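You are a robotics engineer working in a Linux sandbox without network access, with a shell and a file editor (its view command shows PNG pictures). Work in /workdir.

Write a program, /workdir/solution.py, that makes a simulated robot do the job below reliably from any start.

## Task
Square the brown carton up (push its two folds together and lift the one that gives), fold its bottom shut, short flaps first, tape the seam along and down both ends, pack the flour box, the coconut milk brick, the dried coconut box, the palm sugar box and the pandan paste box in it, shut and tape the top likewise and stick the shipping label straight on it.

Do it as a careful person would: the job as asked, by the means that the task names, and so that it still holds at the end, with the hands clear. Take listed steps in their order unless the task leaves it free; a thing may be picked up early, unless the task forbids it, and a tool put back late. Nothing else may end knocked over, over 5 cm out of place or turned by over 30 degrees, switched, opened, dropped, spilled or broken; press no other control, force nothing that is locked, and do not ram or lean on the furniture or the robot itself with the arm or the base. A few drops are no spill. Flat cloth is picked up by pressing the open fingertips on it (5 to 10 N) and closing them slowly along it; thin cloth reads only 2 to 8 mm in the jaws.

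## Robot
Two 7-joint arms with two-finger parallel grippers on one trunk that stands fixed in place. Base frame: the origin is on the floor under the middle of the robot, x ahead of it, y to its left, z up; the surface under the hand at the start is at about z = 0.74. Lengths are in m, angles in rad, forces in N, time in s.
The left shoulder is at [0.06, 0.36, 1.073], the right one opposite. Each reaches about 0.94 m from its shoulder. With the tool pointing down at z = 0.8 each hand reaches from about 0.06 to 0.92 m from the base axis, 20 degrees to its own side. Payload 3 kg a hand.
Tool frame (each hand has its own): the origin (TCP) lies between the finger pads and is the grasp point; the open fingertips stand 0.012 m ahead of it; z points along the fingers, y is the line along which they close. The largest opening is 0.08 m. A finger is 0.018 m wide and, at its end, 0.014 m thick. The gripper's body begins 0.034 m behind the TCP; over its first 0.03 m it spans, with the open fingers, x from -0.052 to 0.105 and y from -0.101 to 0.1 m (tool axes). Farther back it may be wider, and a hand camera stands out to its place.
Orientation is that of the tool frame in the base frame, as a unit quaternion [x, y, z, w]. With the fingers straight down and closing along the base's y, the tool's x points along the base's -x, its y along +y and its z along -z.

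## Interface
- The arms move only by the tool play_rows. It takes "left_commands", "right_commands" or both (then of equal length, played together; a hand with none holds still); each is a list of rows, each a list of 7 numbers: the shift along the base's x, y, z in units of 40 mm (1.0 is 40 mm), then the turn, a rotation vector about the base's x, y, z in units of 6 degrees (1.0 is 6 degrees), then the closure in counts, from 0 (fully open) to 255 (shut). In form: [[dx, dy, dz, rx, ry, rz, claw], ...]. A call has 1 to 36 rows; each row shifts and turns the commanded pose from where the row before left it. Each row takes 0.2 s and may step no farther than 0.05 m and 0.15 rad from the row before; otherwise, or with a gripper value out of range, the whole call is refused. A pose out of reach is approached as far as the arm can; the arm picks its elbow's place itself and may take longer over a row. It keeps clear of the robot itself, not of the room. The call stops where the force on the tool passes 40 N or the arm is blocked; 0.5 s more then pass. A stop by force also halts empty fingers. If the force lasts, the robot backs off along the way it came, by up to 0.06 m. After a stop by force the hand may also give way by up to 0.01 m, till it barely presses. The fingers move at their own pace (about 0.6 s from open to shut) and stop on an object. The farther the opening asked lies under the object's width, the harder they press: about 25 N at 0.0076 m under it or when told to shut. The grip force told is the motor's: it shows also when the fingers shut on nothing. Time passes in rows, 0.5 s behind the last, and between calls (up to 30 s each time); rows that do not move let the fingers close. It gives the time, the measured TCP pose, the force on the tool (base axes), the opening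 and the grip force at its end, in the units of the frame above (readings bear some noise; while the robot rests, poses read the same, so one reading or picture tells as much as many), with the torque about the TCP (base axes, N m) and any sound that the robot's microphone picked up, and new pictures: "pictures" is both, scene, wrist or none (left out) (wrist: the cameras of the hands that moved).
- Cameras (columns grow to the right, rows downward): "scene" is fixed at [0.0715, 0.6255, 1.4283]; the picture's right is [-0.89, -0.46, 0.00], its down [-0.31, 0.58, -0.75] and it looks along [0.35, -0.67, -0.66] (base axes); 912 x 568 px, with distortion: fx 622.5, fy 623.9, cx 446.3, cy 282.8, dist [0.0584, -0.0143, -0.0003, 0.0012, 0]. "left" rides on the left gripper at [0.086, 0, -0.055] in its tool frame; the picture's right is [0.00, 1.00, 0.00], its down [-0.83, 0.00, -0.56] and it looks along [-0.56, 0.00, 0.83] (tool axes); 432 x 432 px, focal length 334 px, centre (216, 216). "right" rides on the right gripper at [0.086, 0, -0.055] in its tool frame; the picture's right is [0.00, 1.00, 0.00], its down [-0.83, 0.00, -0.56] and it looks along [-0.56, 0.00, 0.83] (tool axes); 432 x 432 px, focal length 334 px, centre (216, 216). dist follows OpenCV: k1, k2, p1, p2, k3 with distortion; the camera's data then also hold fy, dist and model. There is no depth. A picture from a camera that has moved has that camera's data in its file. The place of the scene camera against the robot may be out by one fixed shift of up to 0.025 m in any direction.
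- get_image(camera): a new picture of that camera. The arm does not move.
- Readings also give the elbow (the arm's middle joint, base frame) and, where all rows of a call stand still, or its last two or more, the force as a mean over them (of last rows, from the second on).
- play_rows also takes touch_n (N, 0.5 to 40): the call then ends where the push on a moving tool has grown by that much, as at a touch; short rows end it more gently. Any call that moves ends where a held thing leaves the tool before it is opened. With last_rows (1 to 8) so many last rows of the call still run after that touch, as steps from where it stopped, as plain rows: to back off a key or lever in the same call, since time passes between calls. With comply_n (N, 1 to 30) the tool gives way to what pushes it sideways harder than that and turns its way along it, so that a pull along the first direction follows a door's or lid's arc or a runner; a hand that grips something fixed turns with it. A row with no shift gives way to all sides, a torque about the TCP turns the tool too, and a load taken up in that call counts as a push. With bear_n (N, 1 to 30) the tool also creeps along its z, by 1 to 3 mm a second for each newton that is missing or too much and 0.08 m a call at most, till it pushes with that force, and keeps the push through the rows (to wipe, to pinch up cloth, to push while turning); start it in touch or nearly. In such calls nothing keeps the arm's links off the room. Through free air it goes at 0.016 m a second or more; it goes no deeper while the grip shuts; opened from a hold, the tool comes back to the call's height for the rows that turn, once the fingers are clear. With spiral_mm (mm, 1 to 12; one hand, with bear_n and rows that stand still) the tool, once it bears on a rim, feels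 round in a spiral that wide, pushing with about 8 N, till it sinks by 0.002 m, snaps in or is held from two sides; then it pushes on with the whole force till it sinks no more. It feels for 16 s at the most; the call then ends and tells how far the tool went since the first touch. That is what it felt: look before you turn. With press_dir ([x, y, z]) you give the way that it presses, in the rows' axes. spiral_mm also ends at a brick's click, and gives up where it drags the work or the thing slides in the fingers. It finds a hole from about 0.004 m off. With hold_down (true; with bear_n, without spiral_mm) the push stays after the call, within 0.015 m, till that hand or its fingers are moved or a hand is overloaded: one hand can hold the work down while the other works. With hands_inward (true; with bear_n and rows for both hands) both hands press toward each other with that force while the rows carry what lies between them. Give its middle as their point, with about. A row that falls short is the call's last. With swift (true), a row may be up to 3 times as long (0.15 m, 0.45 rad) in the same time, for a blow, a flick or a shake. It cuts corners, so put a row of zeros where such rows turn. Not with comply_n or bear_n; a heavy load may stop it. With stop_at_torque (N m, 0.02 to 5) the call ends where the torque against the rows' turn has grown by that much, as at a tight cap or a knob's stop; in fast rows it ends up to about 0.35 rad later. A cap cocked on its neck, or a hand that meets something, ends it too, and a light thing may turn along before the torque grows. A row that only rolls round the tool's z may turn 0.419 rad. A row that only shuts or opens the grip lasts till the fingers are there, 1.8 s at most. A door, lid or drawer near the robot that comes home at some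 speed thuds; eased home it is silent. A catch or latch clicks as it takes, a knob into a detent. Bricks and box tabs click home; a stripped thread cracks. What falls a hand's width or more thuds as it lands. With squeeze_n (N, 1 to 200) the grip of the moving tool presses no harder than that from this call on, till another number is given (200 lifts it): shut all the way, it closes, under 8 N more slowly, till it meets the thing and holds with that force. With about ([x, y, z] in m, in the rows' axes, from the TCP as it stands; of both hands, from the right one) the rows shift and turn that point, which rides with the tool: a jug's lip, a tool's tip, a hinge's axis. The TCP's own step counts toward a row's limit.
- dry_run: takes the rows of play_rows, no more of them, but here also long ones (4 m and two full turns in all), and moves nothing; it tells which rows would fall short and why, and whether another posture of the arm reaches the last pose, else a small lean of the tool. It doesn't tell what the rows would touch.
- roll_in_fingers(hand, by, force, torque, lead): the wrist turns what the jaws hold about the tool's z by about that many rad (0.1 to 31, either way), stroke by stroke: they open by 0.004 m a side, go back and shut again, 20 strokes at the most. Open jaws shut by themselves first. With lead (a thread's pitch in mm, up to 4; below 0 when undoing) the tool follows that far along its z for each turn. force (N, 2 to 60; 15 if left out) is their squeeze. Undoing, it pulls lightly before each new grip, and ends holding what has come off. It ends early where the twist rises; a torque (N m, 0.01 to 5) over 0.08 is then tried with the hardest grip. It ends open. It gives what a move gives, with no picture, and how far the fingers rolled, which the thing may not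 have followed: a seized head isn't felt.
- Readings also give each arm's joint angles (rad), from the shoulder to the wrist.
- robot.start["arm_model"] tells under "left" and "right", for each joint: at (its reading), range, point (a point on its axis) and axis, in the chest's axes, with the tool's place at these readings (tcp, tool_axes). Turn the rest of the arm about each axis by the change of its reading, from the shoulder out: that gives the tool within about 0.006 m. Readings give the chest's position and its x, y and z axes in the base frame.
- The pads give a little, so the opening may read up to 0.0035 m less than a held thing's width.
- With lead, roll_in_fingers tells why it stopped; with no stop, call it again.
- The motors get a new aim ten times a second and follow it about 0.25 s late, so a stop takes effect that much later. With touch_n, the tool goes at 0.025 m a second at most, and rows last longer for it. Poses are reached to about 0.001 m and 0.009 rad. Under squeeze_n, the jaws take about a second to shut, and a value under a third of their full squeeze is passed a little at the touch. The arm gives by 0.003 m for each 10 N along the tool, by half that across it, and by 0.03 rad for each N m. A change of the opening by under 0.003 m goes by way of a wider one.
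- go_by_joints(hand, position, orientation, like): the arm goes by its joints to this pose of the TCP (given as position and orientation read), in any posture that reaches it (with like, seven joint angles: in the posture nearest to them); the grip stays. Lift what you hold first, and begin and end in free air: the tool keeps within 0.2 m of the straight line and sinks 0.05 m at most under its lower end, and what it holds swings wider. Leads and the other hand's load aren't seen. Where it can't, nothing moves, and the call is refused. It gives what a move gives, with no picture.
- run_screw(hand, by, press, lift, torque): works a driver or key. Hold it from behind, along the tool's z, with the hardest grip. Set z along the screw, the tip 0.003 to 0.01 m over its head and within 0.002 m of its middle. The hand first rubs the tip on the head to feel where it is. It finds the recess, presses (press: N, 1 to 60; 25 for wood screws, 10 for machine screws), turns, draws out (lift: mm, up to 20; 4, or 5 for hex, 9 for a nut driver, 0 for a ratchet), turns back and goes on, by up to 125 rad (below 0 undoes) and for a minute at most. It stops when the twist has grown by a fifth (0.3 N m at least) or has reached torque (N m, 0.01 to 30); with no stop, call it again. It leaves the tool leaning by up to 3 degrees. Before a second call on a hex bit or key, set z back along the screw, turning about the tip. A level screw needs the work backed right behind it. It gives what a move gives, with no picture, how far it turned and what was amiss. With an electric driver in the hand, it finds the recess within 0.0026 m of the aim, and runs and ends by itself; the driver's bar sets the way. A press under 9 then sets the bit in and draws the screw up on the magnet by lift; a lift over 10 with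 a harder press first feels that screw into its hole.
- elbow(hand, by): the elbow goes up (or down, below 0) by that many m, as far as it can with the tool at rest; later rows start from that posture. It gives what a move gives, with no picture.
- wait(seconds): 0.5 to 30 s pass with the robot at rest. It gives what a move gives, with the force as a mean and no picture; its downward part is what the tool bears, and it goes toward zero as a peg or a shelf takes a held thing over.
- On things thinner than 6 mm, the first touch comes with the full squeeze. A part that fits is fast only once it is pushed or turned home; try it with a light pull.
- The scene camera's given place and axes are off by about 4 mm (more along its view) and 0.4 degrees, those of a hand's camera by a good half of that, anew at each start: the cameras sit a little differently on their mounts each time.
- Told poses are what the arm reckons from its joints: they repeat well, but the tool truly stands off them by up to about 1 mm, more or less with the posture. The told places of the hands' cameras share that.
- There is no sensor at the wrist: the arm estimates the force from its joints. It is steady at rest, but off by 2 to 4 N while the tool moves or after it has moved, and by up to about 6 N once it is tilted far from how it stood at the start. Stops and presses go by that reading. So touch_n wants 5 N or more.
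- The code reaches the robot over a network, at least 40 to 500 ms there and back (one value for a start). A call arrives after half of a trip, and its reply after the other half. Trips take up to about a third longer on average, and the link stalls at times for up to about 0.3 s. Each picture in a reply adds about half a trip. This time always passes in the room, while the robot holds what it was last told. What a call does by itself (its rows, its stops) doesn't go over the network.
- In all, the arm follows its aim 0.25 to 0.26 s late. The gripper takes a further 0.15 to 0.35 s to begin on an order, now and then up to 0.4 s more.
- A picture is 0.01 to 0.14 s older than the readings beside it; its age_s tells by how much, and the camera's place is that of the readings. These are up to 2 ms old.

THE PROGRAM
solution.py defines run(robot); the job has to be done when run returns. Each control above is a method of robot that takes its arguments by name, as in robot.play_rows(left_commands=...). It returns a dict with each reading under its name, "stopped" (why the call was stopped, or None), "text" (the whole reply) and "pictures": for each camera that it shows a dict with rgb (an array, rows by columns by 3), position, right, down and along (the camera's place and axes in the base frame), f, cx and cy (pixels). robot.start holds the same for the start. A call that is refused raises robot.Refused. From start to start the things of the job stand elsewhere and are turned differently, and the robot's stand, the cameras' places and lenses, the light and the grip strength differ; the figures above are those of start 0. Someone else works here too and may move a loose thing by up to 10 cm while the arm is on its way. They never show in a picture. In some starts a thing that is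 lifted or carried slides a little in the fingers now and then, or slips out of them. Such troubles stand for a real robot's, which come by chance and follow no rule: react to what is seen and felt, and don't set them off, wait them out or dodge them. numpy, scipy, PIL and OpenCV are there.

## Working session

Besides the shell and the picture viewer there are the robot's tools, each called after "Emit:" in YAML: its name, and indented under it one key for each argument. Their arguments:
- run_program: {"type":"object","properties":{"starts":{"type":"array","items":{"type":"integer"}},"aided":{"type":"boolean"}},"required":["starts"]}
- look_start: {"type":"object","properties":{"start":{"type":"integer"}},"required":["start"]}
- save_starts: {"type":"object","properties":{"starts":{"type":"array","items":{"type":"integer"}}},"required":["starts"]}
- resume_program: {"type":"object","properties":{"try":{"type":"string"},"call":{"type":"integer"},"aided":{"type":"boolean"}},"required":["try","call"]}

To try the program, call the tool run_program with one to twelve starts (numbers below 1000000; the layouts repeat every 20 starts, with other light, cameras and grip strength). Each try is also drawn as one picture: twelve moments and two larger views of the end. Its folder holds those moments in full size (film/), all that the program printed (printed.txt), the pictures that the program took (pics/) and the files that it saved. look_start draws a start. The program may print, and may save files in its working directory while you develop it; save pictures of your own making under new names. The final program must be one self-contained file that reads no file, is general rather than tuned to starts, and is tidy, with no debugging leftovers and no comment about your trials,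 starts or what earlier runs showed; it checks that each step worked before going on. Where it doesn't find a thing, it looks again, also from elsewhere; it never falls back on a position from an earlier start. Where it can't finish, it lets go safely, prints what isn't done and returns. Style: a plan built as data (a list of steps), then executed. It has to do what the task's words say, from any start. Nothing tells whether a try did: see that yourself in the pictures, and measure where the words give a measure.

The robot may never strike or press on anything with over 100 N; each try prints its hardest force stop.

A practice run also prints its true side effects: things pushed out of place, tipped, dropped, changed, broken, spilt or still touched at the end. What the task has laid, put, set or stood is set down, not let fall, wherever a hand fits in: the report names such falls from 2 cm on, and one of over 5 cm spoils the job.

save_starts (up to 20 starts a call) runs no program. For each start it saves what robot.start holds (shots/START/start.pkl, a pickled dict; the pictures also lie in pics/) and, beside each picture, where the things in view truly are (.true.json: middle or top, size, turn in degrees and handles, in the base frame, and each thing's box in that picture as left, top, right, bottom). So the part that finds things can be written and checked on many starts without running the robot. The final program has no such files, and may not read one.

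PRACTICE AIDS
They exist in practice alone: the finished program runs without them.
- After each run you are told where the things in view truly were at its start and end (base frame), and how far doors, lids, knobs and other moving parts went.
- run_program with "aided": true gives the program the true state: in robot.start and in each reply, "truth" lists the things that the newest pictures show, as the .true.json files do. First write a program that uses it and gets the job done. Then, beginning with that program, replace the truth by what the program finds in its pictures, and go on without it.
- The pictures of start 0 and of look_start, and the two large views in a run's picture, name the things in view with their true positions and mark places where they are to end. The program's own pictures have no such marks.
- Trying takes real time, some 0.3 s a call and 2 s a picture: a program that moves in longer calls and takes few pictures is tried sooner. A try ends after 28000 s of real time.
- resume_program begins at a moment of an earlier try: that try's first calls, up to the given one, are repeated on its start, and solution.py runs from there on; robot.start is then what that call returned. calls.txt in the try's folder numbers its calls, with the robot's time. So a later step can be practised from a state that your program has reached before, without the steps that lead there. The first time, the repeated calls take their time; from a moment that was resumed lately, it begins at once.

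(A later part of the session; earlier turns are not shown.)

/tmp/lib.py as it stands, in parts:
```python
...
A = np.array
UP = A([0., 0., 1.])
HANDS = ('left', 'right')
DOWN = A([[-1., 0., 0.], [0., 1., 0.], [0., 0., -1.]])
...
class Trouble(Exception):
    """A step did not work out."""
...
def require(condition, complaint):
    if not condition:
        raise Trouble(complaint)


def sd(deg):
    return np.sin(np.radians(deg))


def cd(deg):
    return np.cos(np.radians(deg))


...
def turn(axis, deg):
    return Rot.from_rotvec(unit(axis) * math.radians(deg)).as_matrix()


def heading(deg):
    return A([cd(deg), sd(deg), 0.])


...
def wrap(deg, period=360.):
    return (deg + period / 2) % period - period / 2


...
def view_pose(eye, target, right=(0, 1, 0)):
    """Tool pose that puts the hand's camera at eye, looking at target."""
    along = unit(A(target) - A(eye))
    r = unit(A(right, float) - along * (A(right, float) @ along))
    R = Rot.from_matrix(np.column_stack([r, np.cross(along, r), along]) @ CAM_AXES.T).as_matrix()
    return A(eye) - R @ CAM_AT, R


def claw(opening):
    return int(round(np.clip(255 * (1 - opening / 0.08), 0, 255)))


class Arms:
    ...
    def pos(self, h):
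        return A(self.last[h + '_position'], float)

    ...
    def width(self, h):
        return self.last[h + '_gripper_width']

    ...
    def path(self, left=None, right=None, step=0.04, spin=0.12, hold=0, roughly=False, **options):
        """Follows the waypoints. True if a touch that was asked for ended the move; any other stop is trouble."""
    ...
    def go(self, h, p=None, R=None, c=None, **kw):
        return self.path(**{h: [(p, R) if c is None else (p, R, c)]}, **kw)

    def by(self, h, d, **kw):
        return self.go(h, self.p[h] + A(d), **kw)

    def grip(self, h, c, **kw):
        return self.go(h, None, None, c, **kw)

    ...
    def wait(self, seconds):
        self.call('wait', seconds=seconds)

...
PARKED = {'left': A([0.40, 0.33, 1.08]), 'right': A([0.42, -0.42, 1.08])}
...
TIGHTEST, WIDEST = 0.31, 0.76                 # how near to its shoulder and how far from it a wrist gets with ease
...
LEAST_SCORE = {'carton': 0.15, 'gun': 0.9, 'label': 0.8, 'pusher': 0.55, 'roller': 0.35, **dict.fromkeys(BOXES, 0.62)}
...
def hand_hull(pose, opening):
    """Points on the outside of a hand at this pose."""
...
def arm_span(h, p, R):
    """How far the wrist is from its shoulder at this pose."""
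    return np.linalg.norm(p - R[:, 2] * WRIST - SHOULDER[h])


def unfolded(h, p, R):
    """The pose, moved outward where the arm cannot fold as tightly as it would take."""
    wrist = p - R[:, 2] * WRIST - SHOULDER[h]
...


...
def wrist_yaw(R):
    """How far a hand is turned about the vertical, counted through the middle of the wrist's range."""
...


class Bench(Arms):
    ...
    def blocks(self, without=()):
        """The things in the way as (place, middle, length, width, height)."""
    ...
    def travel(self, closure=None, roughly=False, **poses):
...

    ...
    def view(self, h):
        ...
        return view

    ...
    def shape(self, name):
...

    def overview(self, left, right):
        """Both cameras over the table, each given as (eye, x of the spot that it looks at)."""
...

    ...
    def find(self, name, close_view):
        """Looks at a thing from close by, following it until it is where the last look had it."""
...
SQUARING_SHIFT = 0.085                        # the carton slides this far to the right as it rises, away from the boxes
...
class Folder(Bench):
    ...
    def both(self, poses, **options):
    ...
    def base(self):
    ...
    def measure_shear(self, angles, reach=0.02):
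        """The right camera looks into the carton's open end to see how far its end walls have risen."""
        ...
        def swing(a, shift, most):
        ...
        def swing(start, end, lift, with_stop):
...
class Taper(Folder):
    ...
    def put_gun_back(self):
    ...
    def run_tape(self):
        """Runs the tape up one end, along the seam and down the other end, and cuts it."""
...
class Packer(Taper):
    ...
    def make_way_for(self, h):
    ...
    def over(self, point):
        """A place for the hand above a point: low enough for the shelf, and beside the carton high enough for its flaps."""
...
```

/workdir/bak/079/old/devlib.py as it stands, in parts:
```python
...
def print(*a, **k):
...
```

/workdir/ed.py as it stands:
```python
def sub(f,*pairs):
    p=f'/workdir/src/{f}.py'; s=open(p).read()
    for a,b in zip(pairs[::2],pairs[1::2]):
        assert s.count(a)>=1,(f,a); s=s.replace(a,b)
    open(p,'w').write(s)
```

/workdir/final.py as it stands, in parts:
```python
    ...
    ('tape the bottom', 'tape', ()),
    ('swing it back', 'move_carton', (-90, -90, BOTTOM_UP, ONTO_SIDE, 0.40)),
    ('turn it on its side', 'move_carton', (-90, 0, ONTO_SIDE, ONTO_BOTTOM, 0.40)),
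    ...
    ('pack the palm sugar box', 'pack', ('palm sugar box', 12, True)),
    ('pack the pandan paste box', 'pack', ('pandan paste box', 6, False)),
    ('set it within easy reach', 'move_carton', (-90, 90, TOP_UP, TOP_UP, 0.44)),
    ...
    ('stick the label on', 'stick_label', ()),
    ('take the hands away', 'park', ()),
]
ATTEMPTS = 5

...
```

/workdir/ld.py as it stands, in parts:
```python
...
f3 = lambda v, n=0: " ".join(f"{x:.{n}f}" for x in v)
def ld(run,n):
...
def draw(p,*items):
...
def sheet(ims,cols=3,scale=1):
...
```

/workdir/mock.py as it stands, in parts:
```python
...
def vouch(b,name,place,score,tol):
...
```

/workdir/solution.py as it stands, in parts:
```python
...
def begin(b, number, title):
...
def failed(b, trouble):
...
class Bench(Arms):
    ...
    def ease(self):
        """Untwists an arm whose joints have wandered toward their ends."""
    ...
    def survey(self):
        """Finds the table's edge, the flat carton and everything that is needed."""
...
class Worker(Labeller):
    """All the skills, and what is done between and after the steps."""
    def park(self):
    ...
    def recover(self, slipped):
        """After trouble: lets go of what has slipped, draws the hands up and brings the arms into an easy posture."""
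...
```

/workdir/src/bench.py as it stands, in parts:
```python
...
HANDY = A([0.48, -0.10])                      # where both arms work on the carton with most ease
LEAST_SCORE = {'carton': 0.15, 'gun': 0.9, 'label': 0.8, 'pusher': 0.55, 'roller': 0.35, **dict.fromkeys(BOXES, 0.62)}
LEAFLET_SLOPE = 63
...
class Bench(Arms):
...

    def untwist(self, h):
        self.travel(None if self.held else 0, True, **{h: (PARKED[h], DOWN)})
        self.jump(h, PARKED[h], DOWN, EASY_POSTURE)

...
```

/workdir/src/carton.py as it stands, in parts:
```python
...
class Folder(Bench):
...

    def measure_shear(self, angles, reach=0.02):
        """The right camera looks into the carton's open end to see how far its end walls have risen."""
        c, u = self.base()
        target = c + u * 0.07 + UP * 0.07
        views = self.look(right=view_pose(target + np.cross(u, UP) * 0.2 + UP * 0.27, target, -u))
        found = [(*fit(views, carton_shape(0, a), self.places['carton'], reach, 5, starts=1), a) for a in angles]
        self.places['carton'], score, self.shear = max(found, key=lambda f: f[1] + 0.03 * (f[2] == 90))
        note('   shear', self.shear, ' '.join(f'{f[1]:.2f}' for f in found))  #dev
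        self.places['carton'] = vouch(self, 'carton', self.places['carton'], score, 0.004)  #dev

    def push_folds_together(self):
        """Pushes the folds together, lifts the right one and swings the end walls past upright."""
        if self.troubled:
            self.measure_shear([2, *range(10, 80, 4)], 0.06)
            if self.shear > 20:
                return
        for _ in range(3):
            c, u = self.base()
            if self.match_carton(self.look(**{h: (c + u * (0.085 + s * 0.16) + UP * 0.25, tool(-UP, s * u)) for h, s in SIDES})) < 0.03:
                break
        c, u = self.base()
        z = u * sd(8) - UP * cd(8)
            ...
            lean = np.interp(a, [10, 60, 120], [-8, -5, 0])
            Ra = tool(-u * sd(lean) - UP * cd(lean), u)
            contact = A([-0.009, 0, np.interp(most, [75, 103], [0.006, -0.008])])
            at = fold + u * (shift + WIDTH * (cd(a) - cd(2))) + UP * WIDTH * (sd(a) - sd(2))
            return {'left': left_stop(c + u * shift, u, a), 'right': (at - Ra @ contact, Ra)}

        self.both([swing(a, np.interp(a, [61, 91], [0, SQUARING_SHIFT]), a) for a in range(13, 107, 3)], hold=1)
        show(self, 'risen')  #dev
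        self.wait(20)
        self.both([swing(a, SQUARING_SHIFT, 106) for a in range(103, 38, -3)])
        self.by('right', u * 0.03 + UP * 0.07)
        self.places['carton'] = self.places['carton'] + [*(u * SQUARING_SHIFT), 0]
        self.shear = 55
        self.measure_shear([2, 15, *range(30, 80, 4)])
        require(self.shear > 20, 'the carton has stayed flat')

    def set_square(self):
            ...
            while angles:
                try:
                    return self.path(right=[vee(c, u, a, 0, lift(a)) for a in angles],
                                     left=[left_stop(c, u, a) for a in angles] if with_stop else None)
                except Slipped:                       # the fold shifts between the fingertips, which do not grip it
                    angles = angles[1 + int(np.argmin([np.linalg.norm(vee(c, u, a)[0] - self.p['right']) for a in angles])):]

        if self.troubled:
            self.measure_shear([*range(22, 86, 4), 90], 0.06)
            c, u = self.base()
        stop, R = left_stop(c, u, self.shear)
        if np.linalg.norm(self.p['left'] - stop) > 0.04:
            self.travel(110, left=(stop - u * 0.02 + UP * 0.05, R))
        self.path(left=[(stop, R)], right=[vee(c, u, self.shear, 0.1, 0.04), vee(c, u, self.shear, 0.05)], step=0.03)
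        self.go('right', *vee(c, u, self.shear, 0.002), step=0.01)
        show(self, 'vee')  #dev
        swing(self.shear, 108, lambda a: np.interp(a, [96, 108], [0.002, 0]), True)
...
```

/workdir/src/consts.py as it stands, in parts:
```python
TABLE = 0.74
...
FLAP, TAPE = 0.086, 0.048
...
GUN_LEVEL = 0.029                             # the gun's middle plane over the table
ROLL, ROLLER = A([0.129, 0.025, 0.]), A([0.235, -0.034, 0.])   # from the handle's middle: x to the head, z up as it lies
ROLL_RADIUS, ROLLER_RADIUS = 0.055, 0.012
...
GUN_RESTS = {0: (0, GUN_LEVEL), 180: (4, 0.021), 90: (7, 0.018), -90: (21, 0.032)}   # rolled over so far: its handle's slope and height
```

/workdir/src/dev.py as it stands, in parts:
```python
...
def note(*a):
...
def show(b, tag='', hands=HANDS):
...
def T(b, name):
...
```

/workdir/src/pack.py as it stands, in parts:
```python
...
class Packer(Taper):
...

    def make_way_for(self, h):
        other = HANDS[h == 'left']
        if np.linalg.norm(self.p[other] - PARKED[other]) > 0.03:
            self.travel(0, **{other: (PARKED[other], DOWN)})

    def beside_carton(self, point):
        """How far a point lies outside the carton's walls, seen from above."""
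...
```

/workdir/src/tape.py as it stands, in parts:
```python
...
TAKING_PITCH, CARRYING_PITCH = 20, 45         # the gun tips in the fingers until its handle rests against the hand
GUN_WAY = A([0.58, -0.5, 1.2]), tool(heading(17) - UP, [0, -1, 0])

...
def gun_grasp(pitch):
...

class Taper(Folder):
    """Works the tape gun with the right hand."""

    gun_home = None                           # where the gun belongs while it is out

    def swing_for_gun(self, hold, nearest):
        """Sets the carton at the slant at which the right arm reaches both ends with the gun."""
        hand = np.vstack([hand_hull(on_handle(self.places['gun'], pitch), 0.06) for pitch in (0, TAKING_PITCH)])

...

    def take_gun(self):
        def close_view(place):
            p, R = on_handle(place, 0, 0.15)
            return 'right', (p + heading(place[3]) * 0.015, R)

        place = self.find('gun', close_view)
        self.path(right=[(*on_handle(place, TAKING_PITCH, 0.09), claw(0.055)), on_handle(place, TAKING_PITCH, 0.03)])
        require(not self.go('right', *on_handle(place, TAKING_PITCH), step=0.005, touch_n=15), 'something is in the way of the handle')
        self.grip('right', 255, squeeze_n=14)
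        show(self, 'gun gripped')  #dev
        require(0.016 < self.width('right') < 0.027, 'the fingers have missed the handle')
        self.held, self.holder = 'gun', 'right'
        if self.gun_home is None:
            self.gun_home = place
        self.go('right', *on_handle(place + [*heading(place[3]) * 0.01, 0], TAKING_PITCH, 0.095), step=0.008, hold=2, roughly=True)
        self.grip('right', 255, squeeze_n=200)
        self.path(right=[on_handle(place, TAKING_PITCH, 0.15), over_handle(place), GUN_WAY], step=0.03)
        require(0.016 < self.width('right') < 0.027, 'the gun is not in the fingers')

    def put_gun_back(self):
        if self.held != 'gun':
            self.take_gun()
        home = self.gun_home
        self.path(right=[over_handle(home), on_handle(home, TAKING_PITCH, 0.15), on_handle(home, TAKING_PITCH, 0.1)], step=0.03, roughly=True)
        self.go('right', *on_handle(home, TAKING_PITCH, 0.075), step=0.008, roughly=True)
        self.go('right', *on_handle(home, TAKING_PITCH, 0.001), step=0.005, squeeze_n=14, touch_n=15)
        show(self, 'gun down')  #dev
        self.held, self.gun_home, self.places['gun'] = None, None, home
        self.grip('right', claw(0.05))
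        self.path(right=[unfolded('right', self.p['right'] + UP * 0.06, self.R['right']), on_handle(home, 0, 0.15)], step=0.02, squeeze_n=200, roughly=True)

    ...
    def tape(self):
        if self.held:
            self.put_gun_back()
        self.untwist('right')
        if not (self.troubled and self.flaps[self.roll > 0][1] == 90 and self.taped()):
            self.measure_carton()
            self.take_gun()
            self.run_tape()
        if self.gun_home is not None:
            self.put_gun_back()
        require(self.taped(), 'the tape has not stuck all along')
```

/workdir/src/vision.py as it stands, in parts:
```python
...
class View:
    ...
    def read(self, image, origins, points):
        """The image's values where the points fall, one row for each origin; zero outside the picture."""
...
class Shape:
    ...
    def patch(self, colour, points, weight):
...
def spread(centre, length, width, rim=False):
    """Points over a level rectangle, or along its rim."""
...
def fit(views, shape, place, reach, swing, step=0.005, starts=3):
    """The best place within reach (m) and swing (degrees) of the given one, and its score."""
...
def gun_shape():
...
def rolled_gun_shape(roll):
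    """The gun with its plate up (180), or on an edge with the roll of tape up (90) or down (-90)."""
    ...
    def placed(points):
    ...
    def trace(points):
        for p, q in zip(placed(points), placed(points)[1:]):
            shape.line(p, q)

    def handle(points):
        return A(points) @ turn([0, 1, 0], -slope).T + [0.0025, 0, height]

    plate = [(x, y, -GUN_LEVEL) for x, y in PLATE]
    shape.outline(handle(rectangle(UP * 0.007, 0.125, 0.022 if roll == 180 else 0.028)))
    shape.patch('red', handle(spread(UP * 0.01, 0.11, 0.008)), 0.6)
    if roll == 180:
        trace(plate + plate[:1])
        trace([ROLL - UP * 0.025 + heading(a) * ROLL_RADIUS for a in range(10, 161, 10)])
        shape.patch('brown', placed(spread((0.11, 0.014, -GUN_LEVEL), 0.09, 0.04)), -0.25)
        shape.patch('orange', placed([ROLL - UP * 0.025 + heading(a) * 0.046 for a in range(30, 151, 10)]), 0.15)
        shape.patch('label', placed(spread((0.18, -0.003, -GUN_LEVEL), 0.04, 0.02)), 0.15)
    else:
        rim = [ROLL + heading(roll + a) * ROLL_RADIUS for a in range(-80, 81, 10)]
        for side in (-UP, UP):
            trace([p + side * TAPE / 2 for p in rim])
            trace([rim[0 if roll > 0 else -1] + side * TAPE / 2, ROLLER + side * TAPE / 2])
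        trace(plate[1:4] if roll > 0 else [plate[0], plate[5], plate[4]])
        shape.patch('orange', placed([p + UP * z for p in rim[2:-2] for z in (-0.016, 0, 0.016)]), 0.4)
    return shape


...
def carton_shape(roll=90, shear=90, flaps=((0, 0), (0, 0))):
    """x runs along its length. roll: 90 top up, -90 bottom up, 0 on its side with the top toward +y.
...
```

View /workdir/pics/m.png

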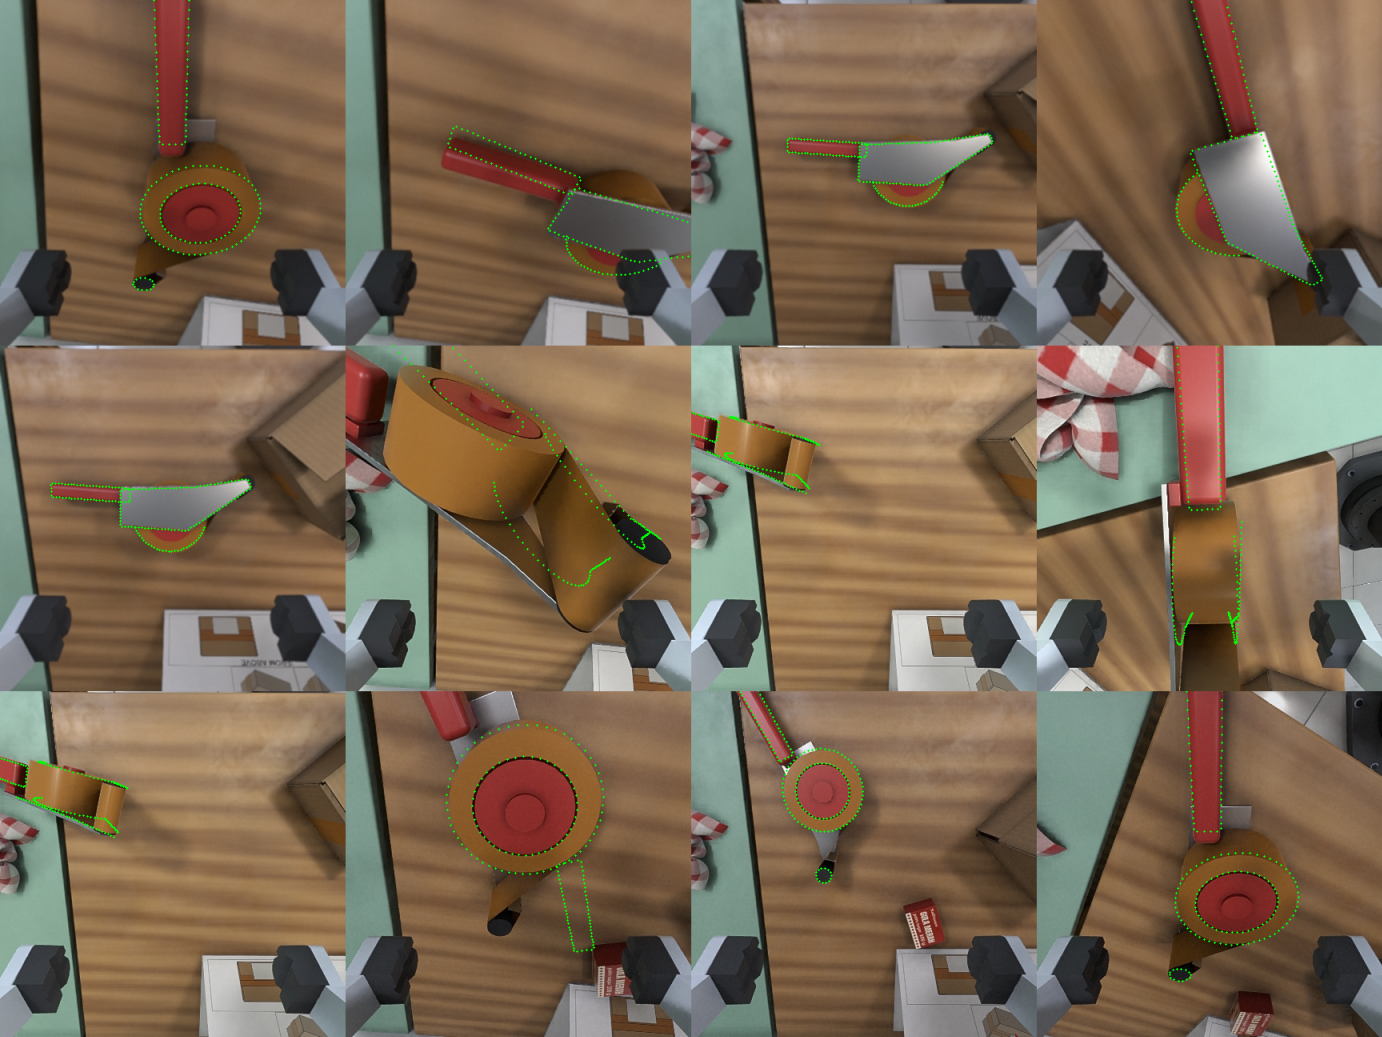

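```bash
cd /workdir; cat > /tmp/g2.py <<'EOF'
exec(open('/workdir/ld.py').read())
s=rolled_gun_shape(-90); pl=A([0.505,-0.718,TABLE,75])
ims=[draw(ld('079_start48',n),(s,pl)) for n in (94,96,109)]
ims[1]=cv2.resize(ims[1][40:220,0:180],(432,432),interpolation=cv2.INTER_CUBIC)
import glob
for n in range(95,135):
    p=ld('079_start48',n)
    if p['h']=='right': print(n,f3(A(p['position'])*1000),end=' | ')
sheet(ims,3)
EOF
python3 /tmp/g2.py
```

```text
96 538 -450 1179 | 98 479 -160 1249 | 99 534 116 1147 | 101 539 -381 1180 | 103 479 -90 1251 | 104 532 156 1153 | 106 539 -520 1180 | 108 479 -230 1250 | 109 487 -753 975 | 111 540 -451 1179 | 113 480 -160 1250 | 114 536 125 1144 | 116 539 -381 1179 | 118 480 -90 1249 | 119 534 158 1152 | 121 539 -520 1178 | 123 478 -229 1249 | 125 661 -293 1147 | 126 488 -752 976 | 128 541 -449 1179 | 130 480 -160 1250 | 131 536 116 1148 | 133 539 -380 1180 | 
```

View /workdir/pics/m.png

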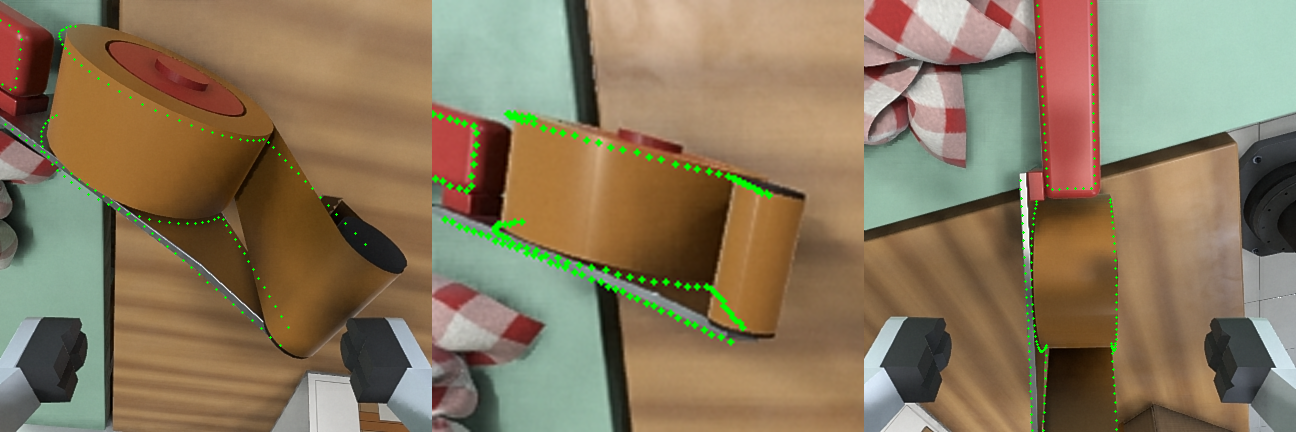

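```bash
cd /workdir; python3 - <<'EOF'
from ed import sub
sub('vision', """    shape.patch('red', handle(spread(UP * 0.01, 0.11, 0.008)), 0.6)
    if roll == 180:""", """    shape.patch('red', handle(spread(UP * 0.01, 0.11, 0.008)), 0.5)
    for x, weight in ((-0.058, 0.1), (-0.068, -0.1)):
        shape.patch('red', handle(spread((x, 0, 0.004), 0.004, 0.01)), weight)
    if roll == 180:""",
"""        trace(plate[1:4] if roll > 0 else [plate[0], plate[5], plate[4]])
""", """        for across in (ROLL - G[0] * ROLL_RADIUS, ROLLER + G[0] * ROLLER_RADIUS):
            trace([across - UP * TAPE / 2, across + UP * TAPE / 2])
        trace(plate[1:4] if roll > 0 else [plate[0], plate[5], plate[4]])
        shape.patch('wood', placed([(x, -0.008, -GUN_LEVEL + 0.001) for x in np.arange(0.06, 0.15, 0.01)]), -0.1)
""")
sub('tape', '''GUN_WAY = A(''', '''BUTT, HANGING = 0.042, 0.29                   # the grip at the handle's end: behind its middle, and from the gun's tip
GUN_WAY = A(''',
'''class Taper(Folder):''', '''def at_butt(place, spot, turned, pitch, lean=0):
    """The hand at a spot given along, across and above a lying gun; turned by 180, its camera is toward the gun's head."""
    G = turn(UP, place[3])
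    return A([*place[:2], TABLE]) + G @ spot, G @ turn([1, 0, 0], lean) @ turn([0, 1, 0], -pitch) @ turn(UP, turned) @ DOWN


class Taper(Folder):''',
'''    def take_gun(self):
''', '''    def find_fallen_gun(self):
        """Where the gun has come to lie, and how far it has rolled over."""
        shapes = {roll: rolled_gun_shape(roll) if roll else gun_shape() for roll in GUN_RESTS}
        x = self.front + 0.14

        def look(ys, target=None):
            targets = [[x + 0.1, y, TABLE] if target is None else target for y in ys]
            return [self.look(right=view_pose([x, y, 1.2 if target is None else 1.09], spot))[0] for y, spot in zip(ys, targets)]

        def match(views, place, *scope):
            return [(*fit(views, shape, place, *scope), roll) for roll, shape in shapes.items()]

        self.make_way_for('right')
        for ys in ((-0.55, -0.2), (-0.75, -0.4, 0)):
            place = max((found for view, y in zip(look(ys), ys) for found in match([view], [x + 0.08, y, TABLE, 0], 0.26, 180, 0.01)), key=lambda f: f[1])[0]
            for _ in range(2):
                middle = place[:3] + heading(place[3]) * 0.04
                found = match(look((middle[1] - 0.05, middle[1] + 0.05), middle), place, 0.08, 180, 0.007)
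                place, score, roll = max(found, key=lambda f: f[1])
                note('   rolls', ' | '.join(f'{r}: {s:.2f}' for _, s, r in found), (T(self, 'red tape gun') or {}).get('tilt')); vouch(self, 'gun', place, score, 0.008)  #dev
                if score > LEAST_SCORE['fallen gun'] and np.linalg.norm(place[:3] + heading(place[3]) * 0.04 - middle) < 0.04:
                    return place, roll
        raise Trouble('the fallen gun is not to be seen')

    def lay_gun_out(self, place, roll):
        """Lifts the gun by the end of its handle until it hangs, and lays it down in its place with the right side up."""
        slope, height = GUN_RESTS[roll]
        butt, home = A([-BUTT * cd(slope), 0, max(height - BUTT * sd(slope), 0.017)]), self.gun_home * [1, 1, 1, 0]
        flip, on_edge = 180 * (roll > 0), abs(roll) == 90

        def strain(way):
            pose = at_butt(place, butt, *way)
            twist = max(abs(wrap(yaw + way[0] - 35)) for yaw in (place[3], flip))
            room = self.room(hand_hull(pose, 0.05), self.blocks(['gun']))
            return 0.00002 * twist + 0.001 * max(0, twist - 140) - min(room, 0.005) + max(0, TIGHTEST - arm_span('right', *pose)) - 0.0001 * way[1]

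        turned, pitch = min(itertools.product((0, 180), (15, 0)), key=strain)
        p, R = at_butt(place, butt, turned, pitch)
        note('   butt', roll, turned, pitch, f3(p * 1000))  #dev
        self.travel(claw(0.055), True, right=unfolded('right', p + UP * 0.17, R))
        self.go('right', p + UP * 0.05, R, step=0.02)
        self.go('right', p, step=0.005, touch_n=8)
        self.grip('right', 255, squeeze_n=14)
        show(self, 'butt gripped')  #dev
        require(0.016 < self.width('right') < 0.036, 'the fingers have missed the handle')
        rise = [unfolded('right', A([min(p[0], self.front + reach), p[1], z]), R) for reach, z in ((1, 0.88), (0.3, 1.03), (0.25, 1.16))]
        self.path(right=rise, step=0.012, roughly=True)
        show(self, 'hanging'); self.view('right'); note('     ', T(self, 'red tape gun'))  #dev
        tip, turned = HANGING - BUTT - 0.02, turned + flip
        above, Ra = at_butt(home, [tip, 0.03 * on_edge, HANGING + 0.03], turned, 40)
        midway = turn(UP, (wrist_yaw(R) + wrist_yaw(Ra)) / 2) @ DOWN
        short = A([self.front + 0.25, above[1], 1.16])
        self.path(right=[(None, midway), (short, Ra), ([*short[:2], above[2]], Ra), (above, Ra)], step=0.02, spin=0.08, hold=2, roughly=True)
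        show(self, 'above'); self.view('right'); note('     ', T(self, 'red tape gun'))  #dev
        self.by('right', -UP * 0.06, step=0.002, touch_n=5)
        length, low = self.pos('right')[2] - TABLE + 0.002, 0.062 if on_edge else GUN_LEVEL + 0.002
        show(self, f'stood {length*1000:.0f}')  #dev
        arc = [at_butt(home, [tip - length * cd(a), 0.03 * on_edge, max(length * sd(a) + GUN_LEVEL * cd(a) ** 2, low)], turned, 10 + a / 3, on_edge * max(0, 40 - a))
               for a in range(85, -1, -5)]
        self.path(right=[unfolded('right', *pose) for pose in arc], step=0.012, hold=1, roughly=True)
        show(self, 'laid')  #dev
        self.grip('right', claw(0.06))
        self.by('right', UP * 0.06 - self.R['right'][:, 2] * 0.06, step=0.02, squeeze_n=200, roughly=True)

    def fetch_gun(self):
        """After the gun has left the fingers: sees to it that it lies near its place, the way it should."""
        for _ in range(4):
            place, roll = self.find_fallen_gun()
            if roll == 0 and np.linalg.norm(place[:2] - self.gun_home[:2]) < 0.08 and abs(wrap(place[3] - 5)) < 35:
                self.places['gun'] = place
                return
            self.lay_gun_out(place, roll)
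            self.untwist('right')
        raise Trouble('the gun does not come to lie as it should')

    def take_gun(self):
''', '''        place = self.find('gun', close_view)
''', '''        if self.gun_home is not None:
            self.fetch_gun()
        place = self.find('gun', close_view)
''', '''    def put_gun_back(self):
        if self.held != 'gun':
''', '''    def put_gun_back(self):
        if self.gun_home is None:
            return
        if self.held != 'gun':
''', '''            self.run_tape()
        if self.gun_home is not None:
            self.put_gun_back()
''', '''            self.run_tape()
            self.put_gun_back()
''')
sub('pack', '''    def make_way_for(self, h):
        other = HANDS[h == 'left']
        if np.linalg.norm(self.p[other] - PARKED[other]) > 0.03:
            self.travel(0, **{other: (PARKED[other], DOWN)})

''', '')
sub('bench', '''    def untwist(self, h):''', '''    def make_way_for(self, h):
        other = HANDS[h == 'left']
        if np.linalg.norm(self.p[other] - PARKED[other]) > 0.03:
            self.travel(0, **{other: (PARKED[other], DOWN)})

    def untwist(self, h):''', "'gun': 0.9, ", "'gun': 0.9, 'fallen gun': 0.7, ")
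sub('plan', """    ('swing it back',""", """    ('see that the gun is back in its place', 'put_gun_back', ()),
    ('swing it back',""", """    ('take the hands away',""", """    ('see that the gun is back in its place', 'put_gun_back', ()),
    ('take the hands away',""", "('pandan paste box', 6, False)", "('pandan paste box', 7, False)", "ATTEMPTS = 5", "ATTEMPTS = 7")
sub('carton', '''    def measure_shear(self, angles, reach=0.02):
        """The right camera looks into the carton's open end to see how far its end walls have risen."""
        c, u = self.base()
        target = c + u * 0.07 + UP * 0.07
        views = self.look(right=view_pose(target + np.cross(u, UP) * 0.2 + UP * 0.27, target, -u))
        found = [(*fit(views, carton_shape(0, a), self.places['carton'], reach, 5, starts=1), a) for a in angles]
        self.places['carton'], score, self.shear = max(found, key=lambda f: f[1] + 0.03 * (f[2] == 90))
        note('   shear', self.shear, ' '.join(f'{f[1]:.2f}' for f in found))  #dev
        self.places['carton'] = vouch(self, 'carton', self.places['carton'], score, 0.004)  #dev
''', '''    def measure_shear(self, angles, lost=False):
        """The right camera looks into the carton's open end to see how far its end walls have risen; a lost carton is looked for first."""
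        def match(views, angles, *scope):
            found = [(*fit(views, carton_shape(0, a), self.places['carton'], *scope), a) for a in angles]
            self.places['carton'], score, self.shear = max(found, key=lambda f: f[1] + 0.03 * (f[2] == 90))
            note('   shear', self.shear, ' '.join(f'{f[1]:.2f}' for f in found))  #dev
            self.places['carton'] = vouch(self, 'carton', self.places['carton'], score, 0.004)  #dev
            return score

        if lost:
            x, y = self.places['carton'][:2]
            match(self.overview(([self.front + 0.08, y + 0.2, 1.24], x), ([self.front + 0.08, y - 0.18, 1.24], x)), (2, *range(20, 91, 10)), 0.14, 20, 0.008)
        c, u = self.base()
        target = c + u * 0.07 + UP * 0.07
        score = match(self.look(right=view_pose(target + np.cross(u, UP) * 0.2 + UP * 0.27, target, -u)), angles, 0.02, 5, 0.005, 1)
        if score < 0.22 and not lost:
            return self.measure_shear(sorted({*angles, *range(2, 91, 4)}), True)
        require(score > LEAST_SCORE['carton'], 'the carton is not to be seen from close by')
''', "self.measure_shear([2, *range(10, 80, 4)], 0.06)", "self.measure_shear(range(2, 91, 4), True)",
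"self.measure_shear([*range(22, 86, 4), 90], 0.06)", "self.measure_shear(range(22, 91, 4), True)",
"""        self.wait(20)
        self.both([swing(a, SQUARING_SHIFT, 106) for a in range(103, 38, -3)])
        self.by('right', u * 0.03 + UP * 0.07)
        self.places['carton'] = self.places['carton'] + [*(u * SQUARING_SHIFT), 0]
        self.shear = 55
""", """        self.places['carton'], self.shear = self.places['carton'] + [*(u * SQUARING_SHIFT), 0], 55
        self.wait(20)
        self.both([swing(a, SQUARING_SHIFT, 106) for a in range(103, 38, -3)])
        self.by('right', u * 0.03 + UP * 0.07)
""")
EOF
cat mk.sh; cat src/PARTS
```

```text
#!/bin/bash
cd /workdir; (cat src/core.py src/dev.py $(cat src/PARTS); for x in "$@"; do if [ -f "$x" ]; then cat $x; else echo "$x"; fi; done) > solution.py
src/consts.py src/vision.py src/bench.py src/carton.py src/tape.py src/pack.py src/label.py src/plan.py
```

```bash
cd /workdir; cat > exp/drop.py <<'EOF'
def run(robot):
    w = Worker(robot); w.survey()
    rng = np.random.default_rng(int(abs(w.places['gun'][0]) * 1e6))
    if rng.random() < 0.5:
        w.places['carton'] = w.places['carton'] + [0.03, 0.08, 0, 8]
        try: w.measure_shear(range(2, 91, 4), True)
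        except Trouble as t: failed(w, t)
    for k in range(DROPS):
        begin(w, 30 + k, 'drop')
        w.untwist('left'); w.untwist('right')
        try:
            if w.held != 'gun': w.take_gun()
        except Trouble as t:
            failed(w, t); break
        p, R = GUN_WAY
        p = p + A([rng.uniform(-.08, .02), rng.uniform(-.03, .08), rng.uniform(-.2, 0)]); p[0] = min(p[0], w.front + .27)
        gx = R @ gun_grasp(45).T @ [1, 0, 0]
        R = turn(UP, rng.uniform(-40, 10)) @ turn(gx, rng.uniform(-45, 45)) @ R
        w.go('right', p, R, roughly=True)
        try: w.grip('right', 0); w.wait(1)
        except Trouble as t: pass
        w.recover(True)
        for attempt in range(3):
            try:
                w.ease()
                (w.put_gun_back if k == DROPS - 1 else w.take_gun)(); break
            except (Trouble, robot.Refused) as t:
                failed(w, t); w.recover(isinstance(t, Slipped))
        else: break
    w.park(); begin(w, 99, 'end')
EOF
./mk.sh exp/drop.py "TRUST=1; LIMIT[:]=[400,600]; DROPS=2"; python3 -c "import ast;ast.parse(open('solution.py').read())"
```

```text
(no output)
```

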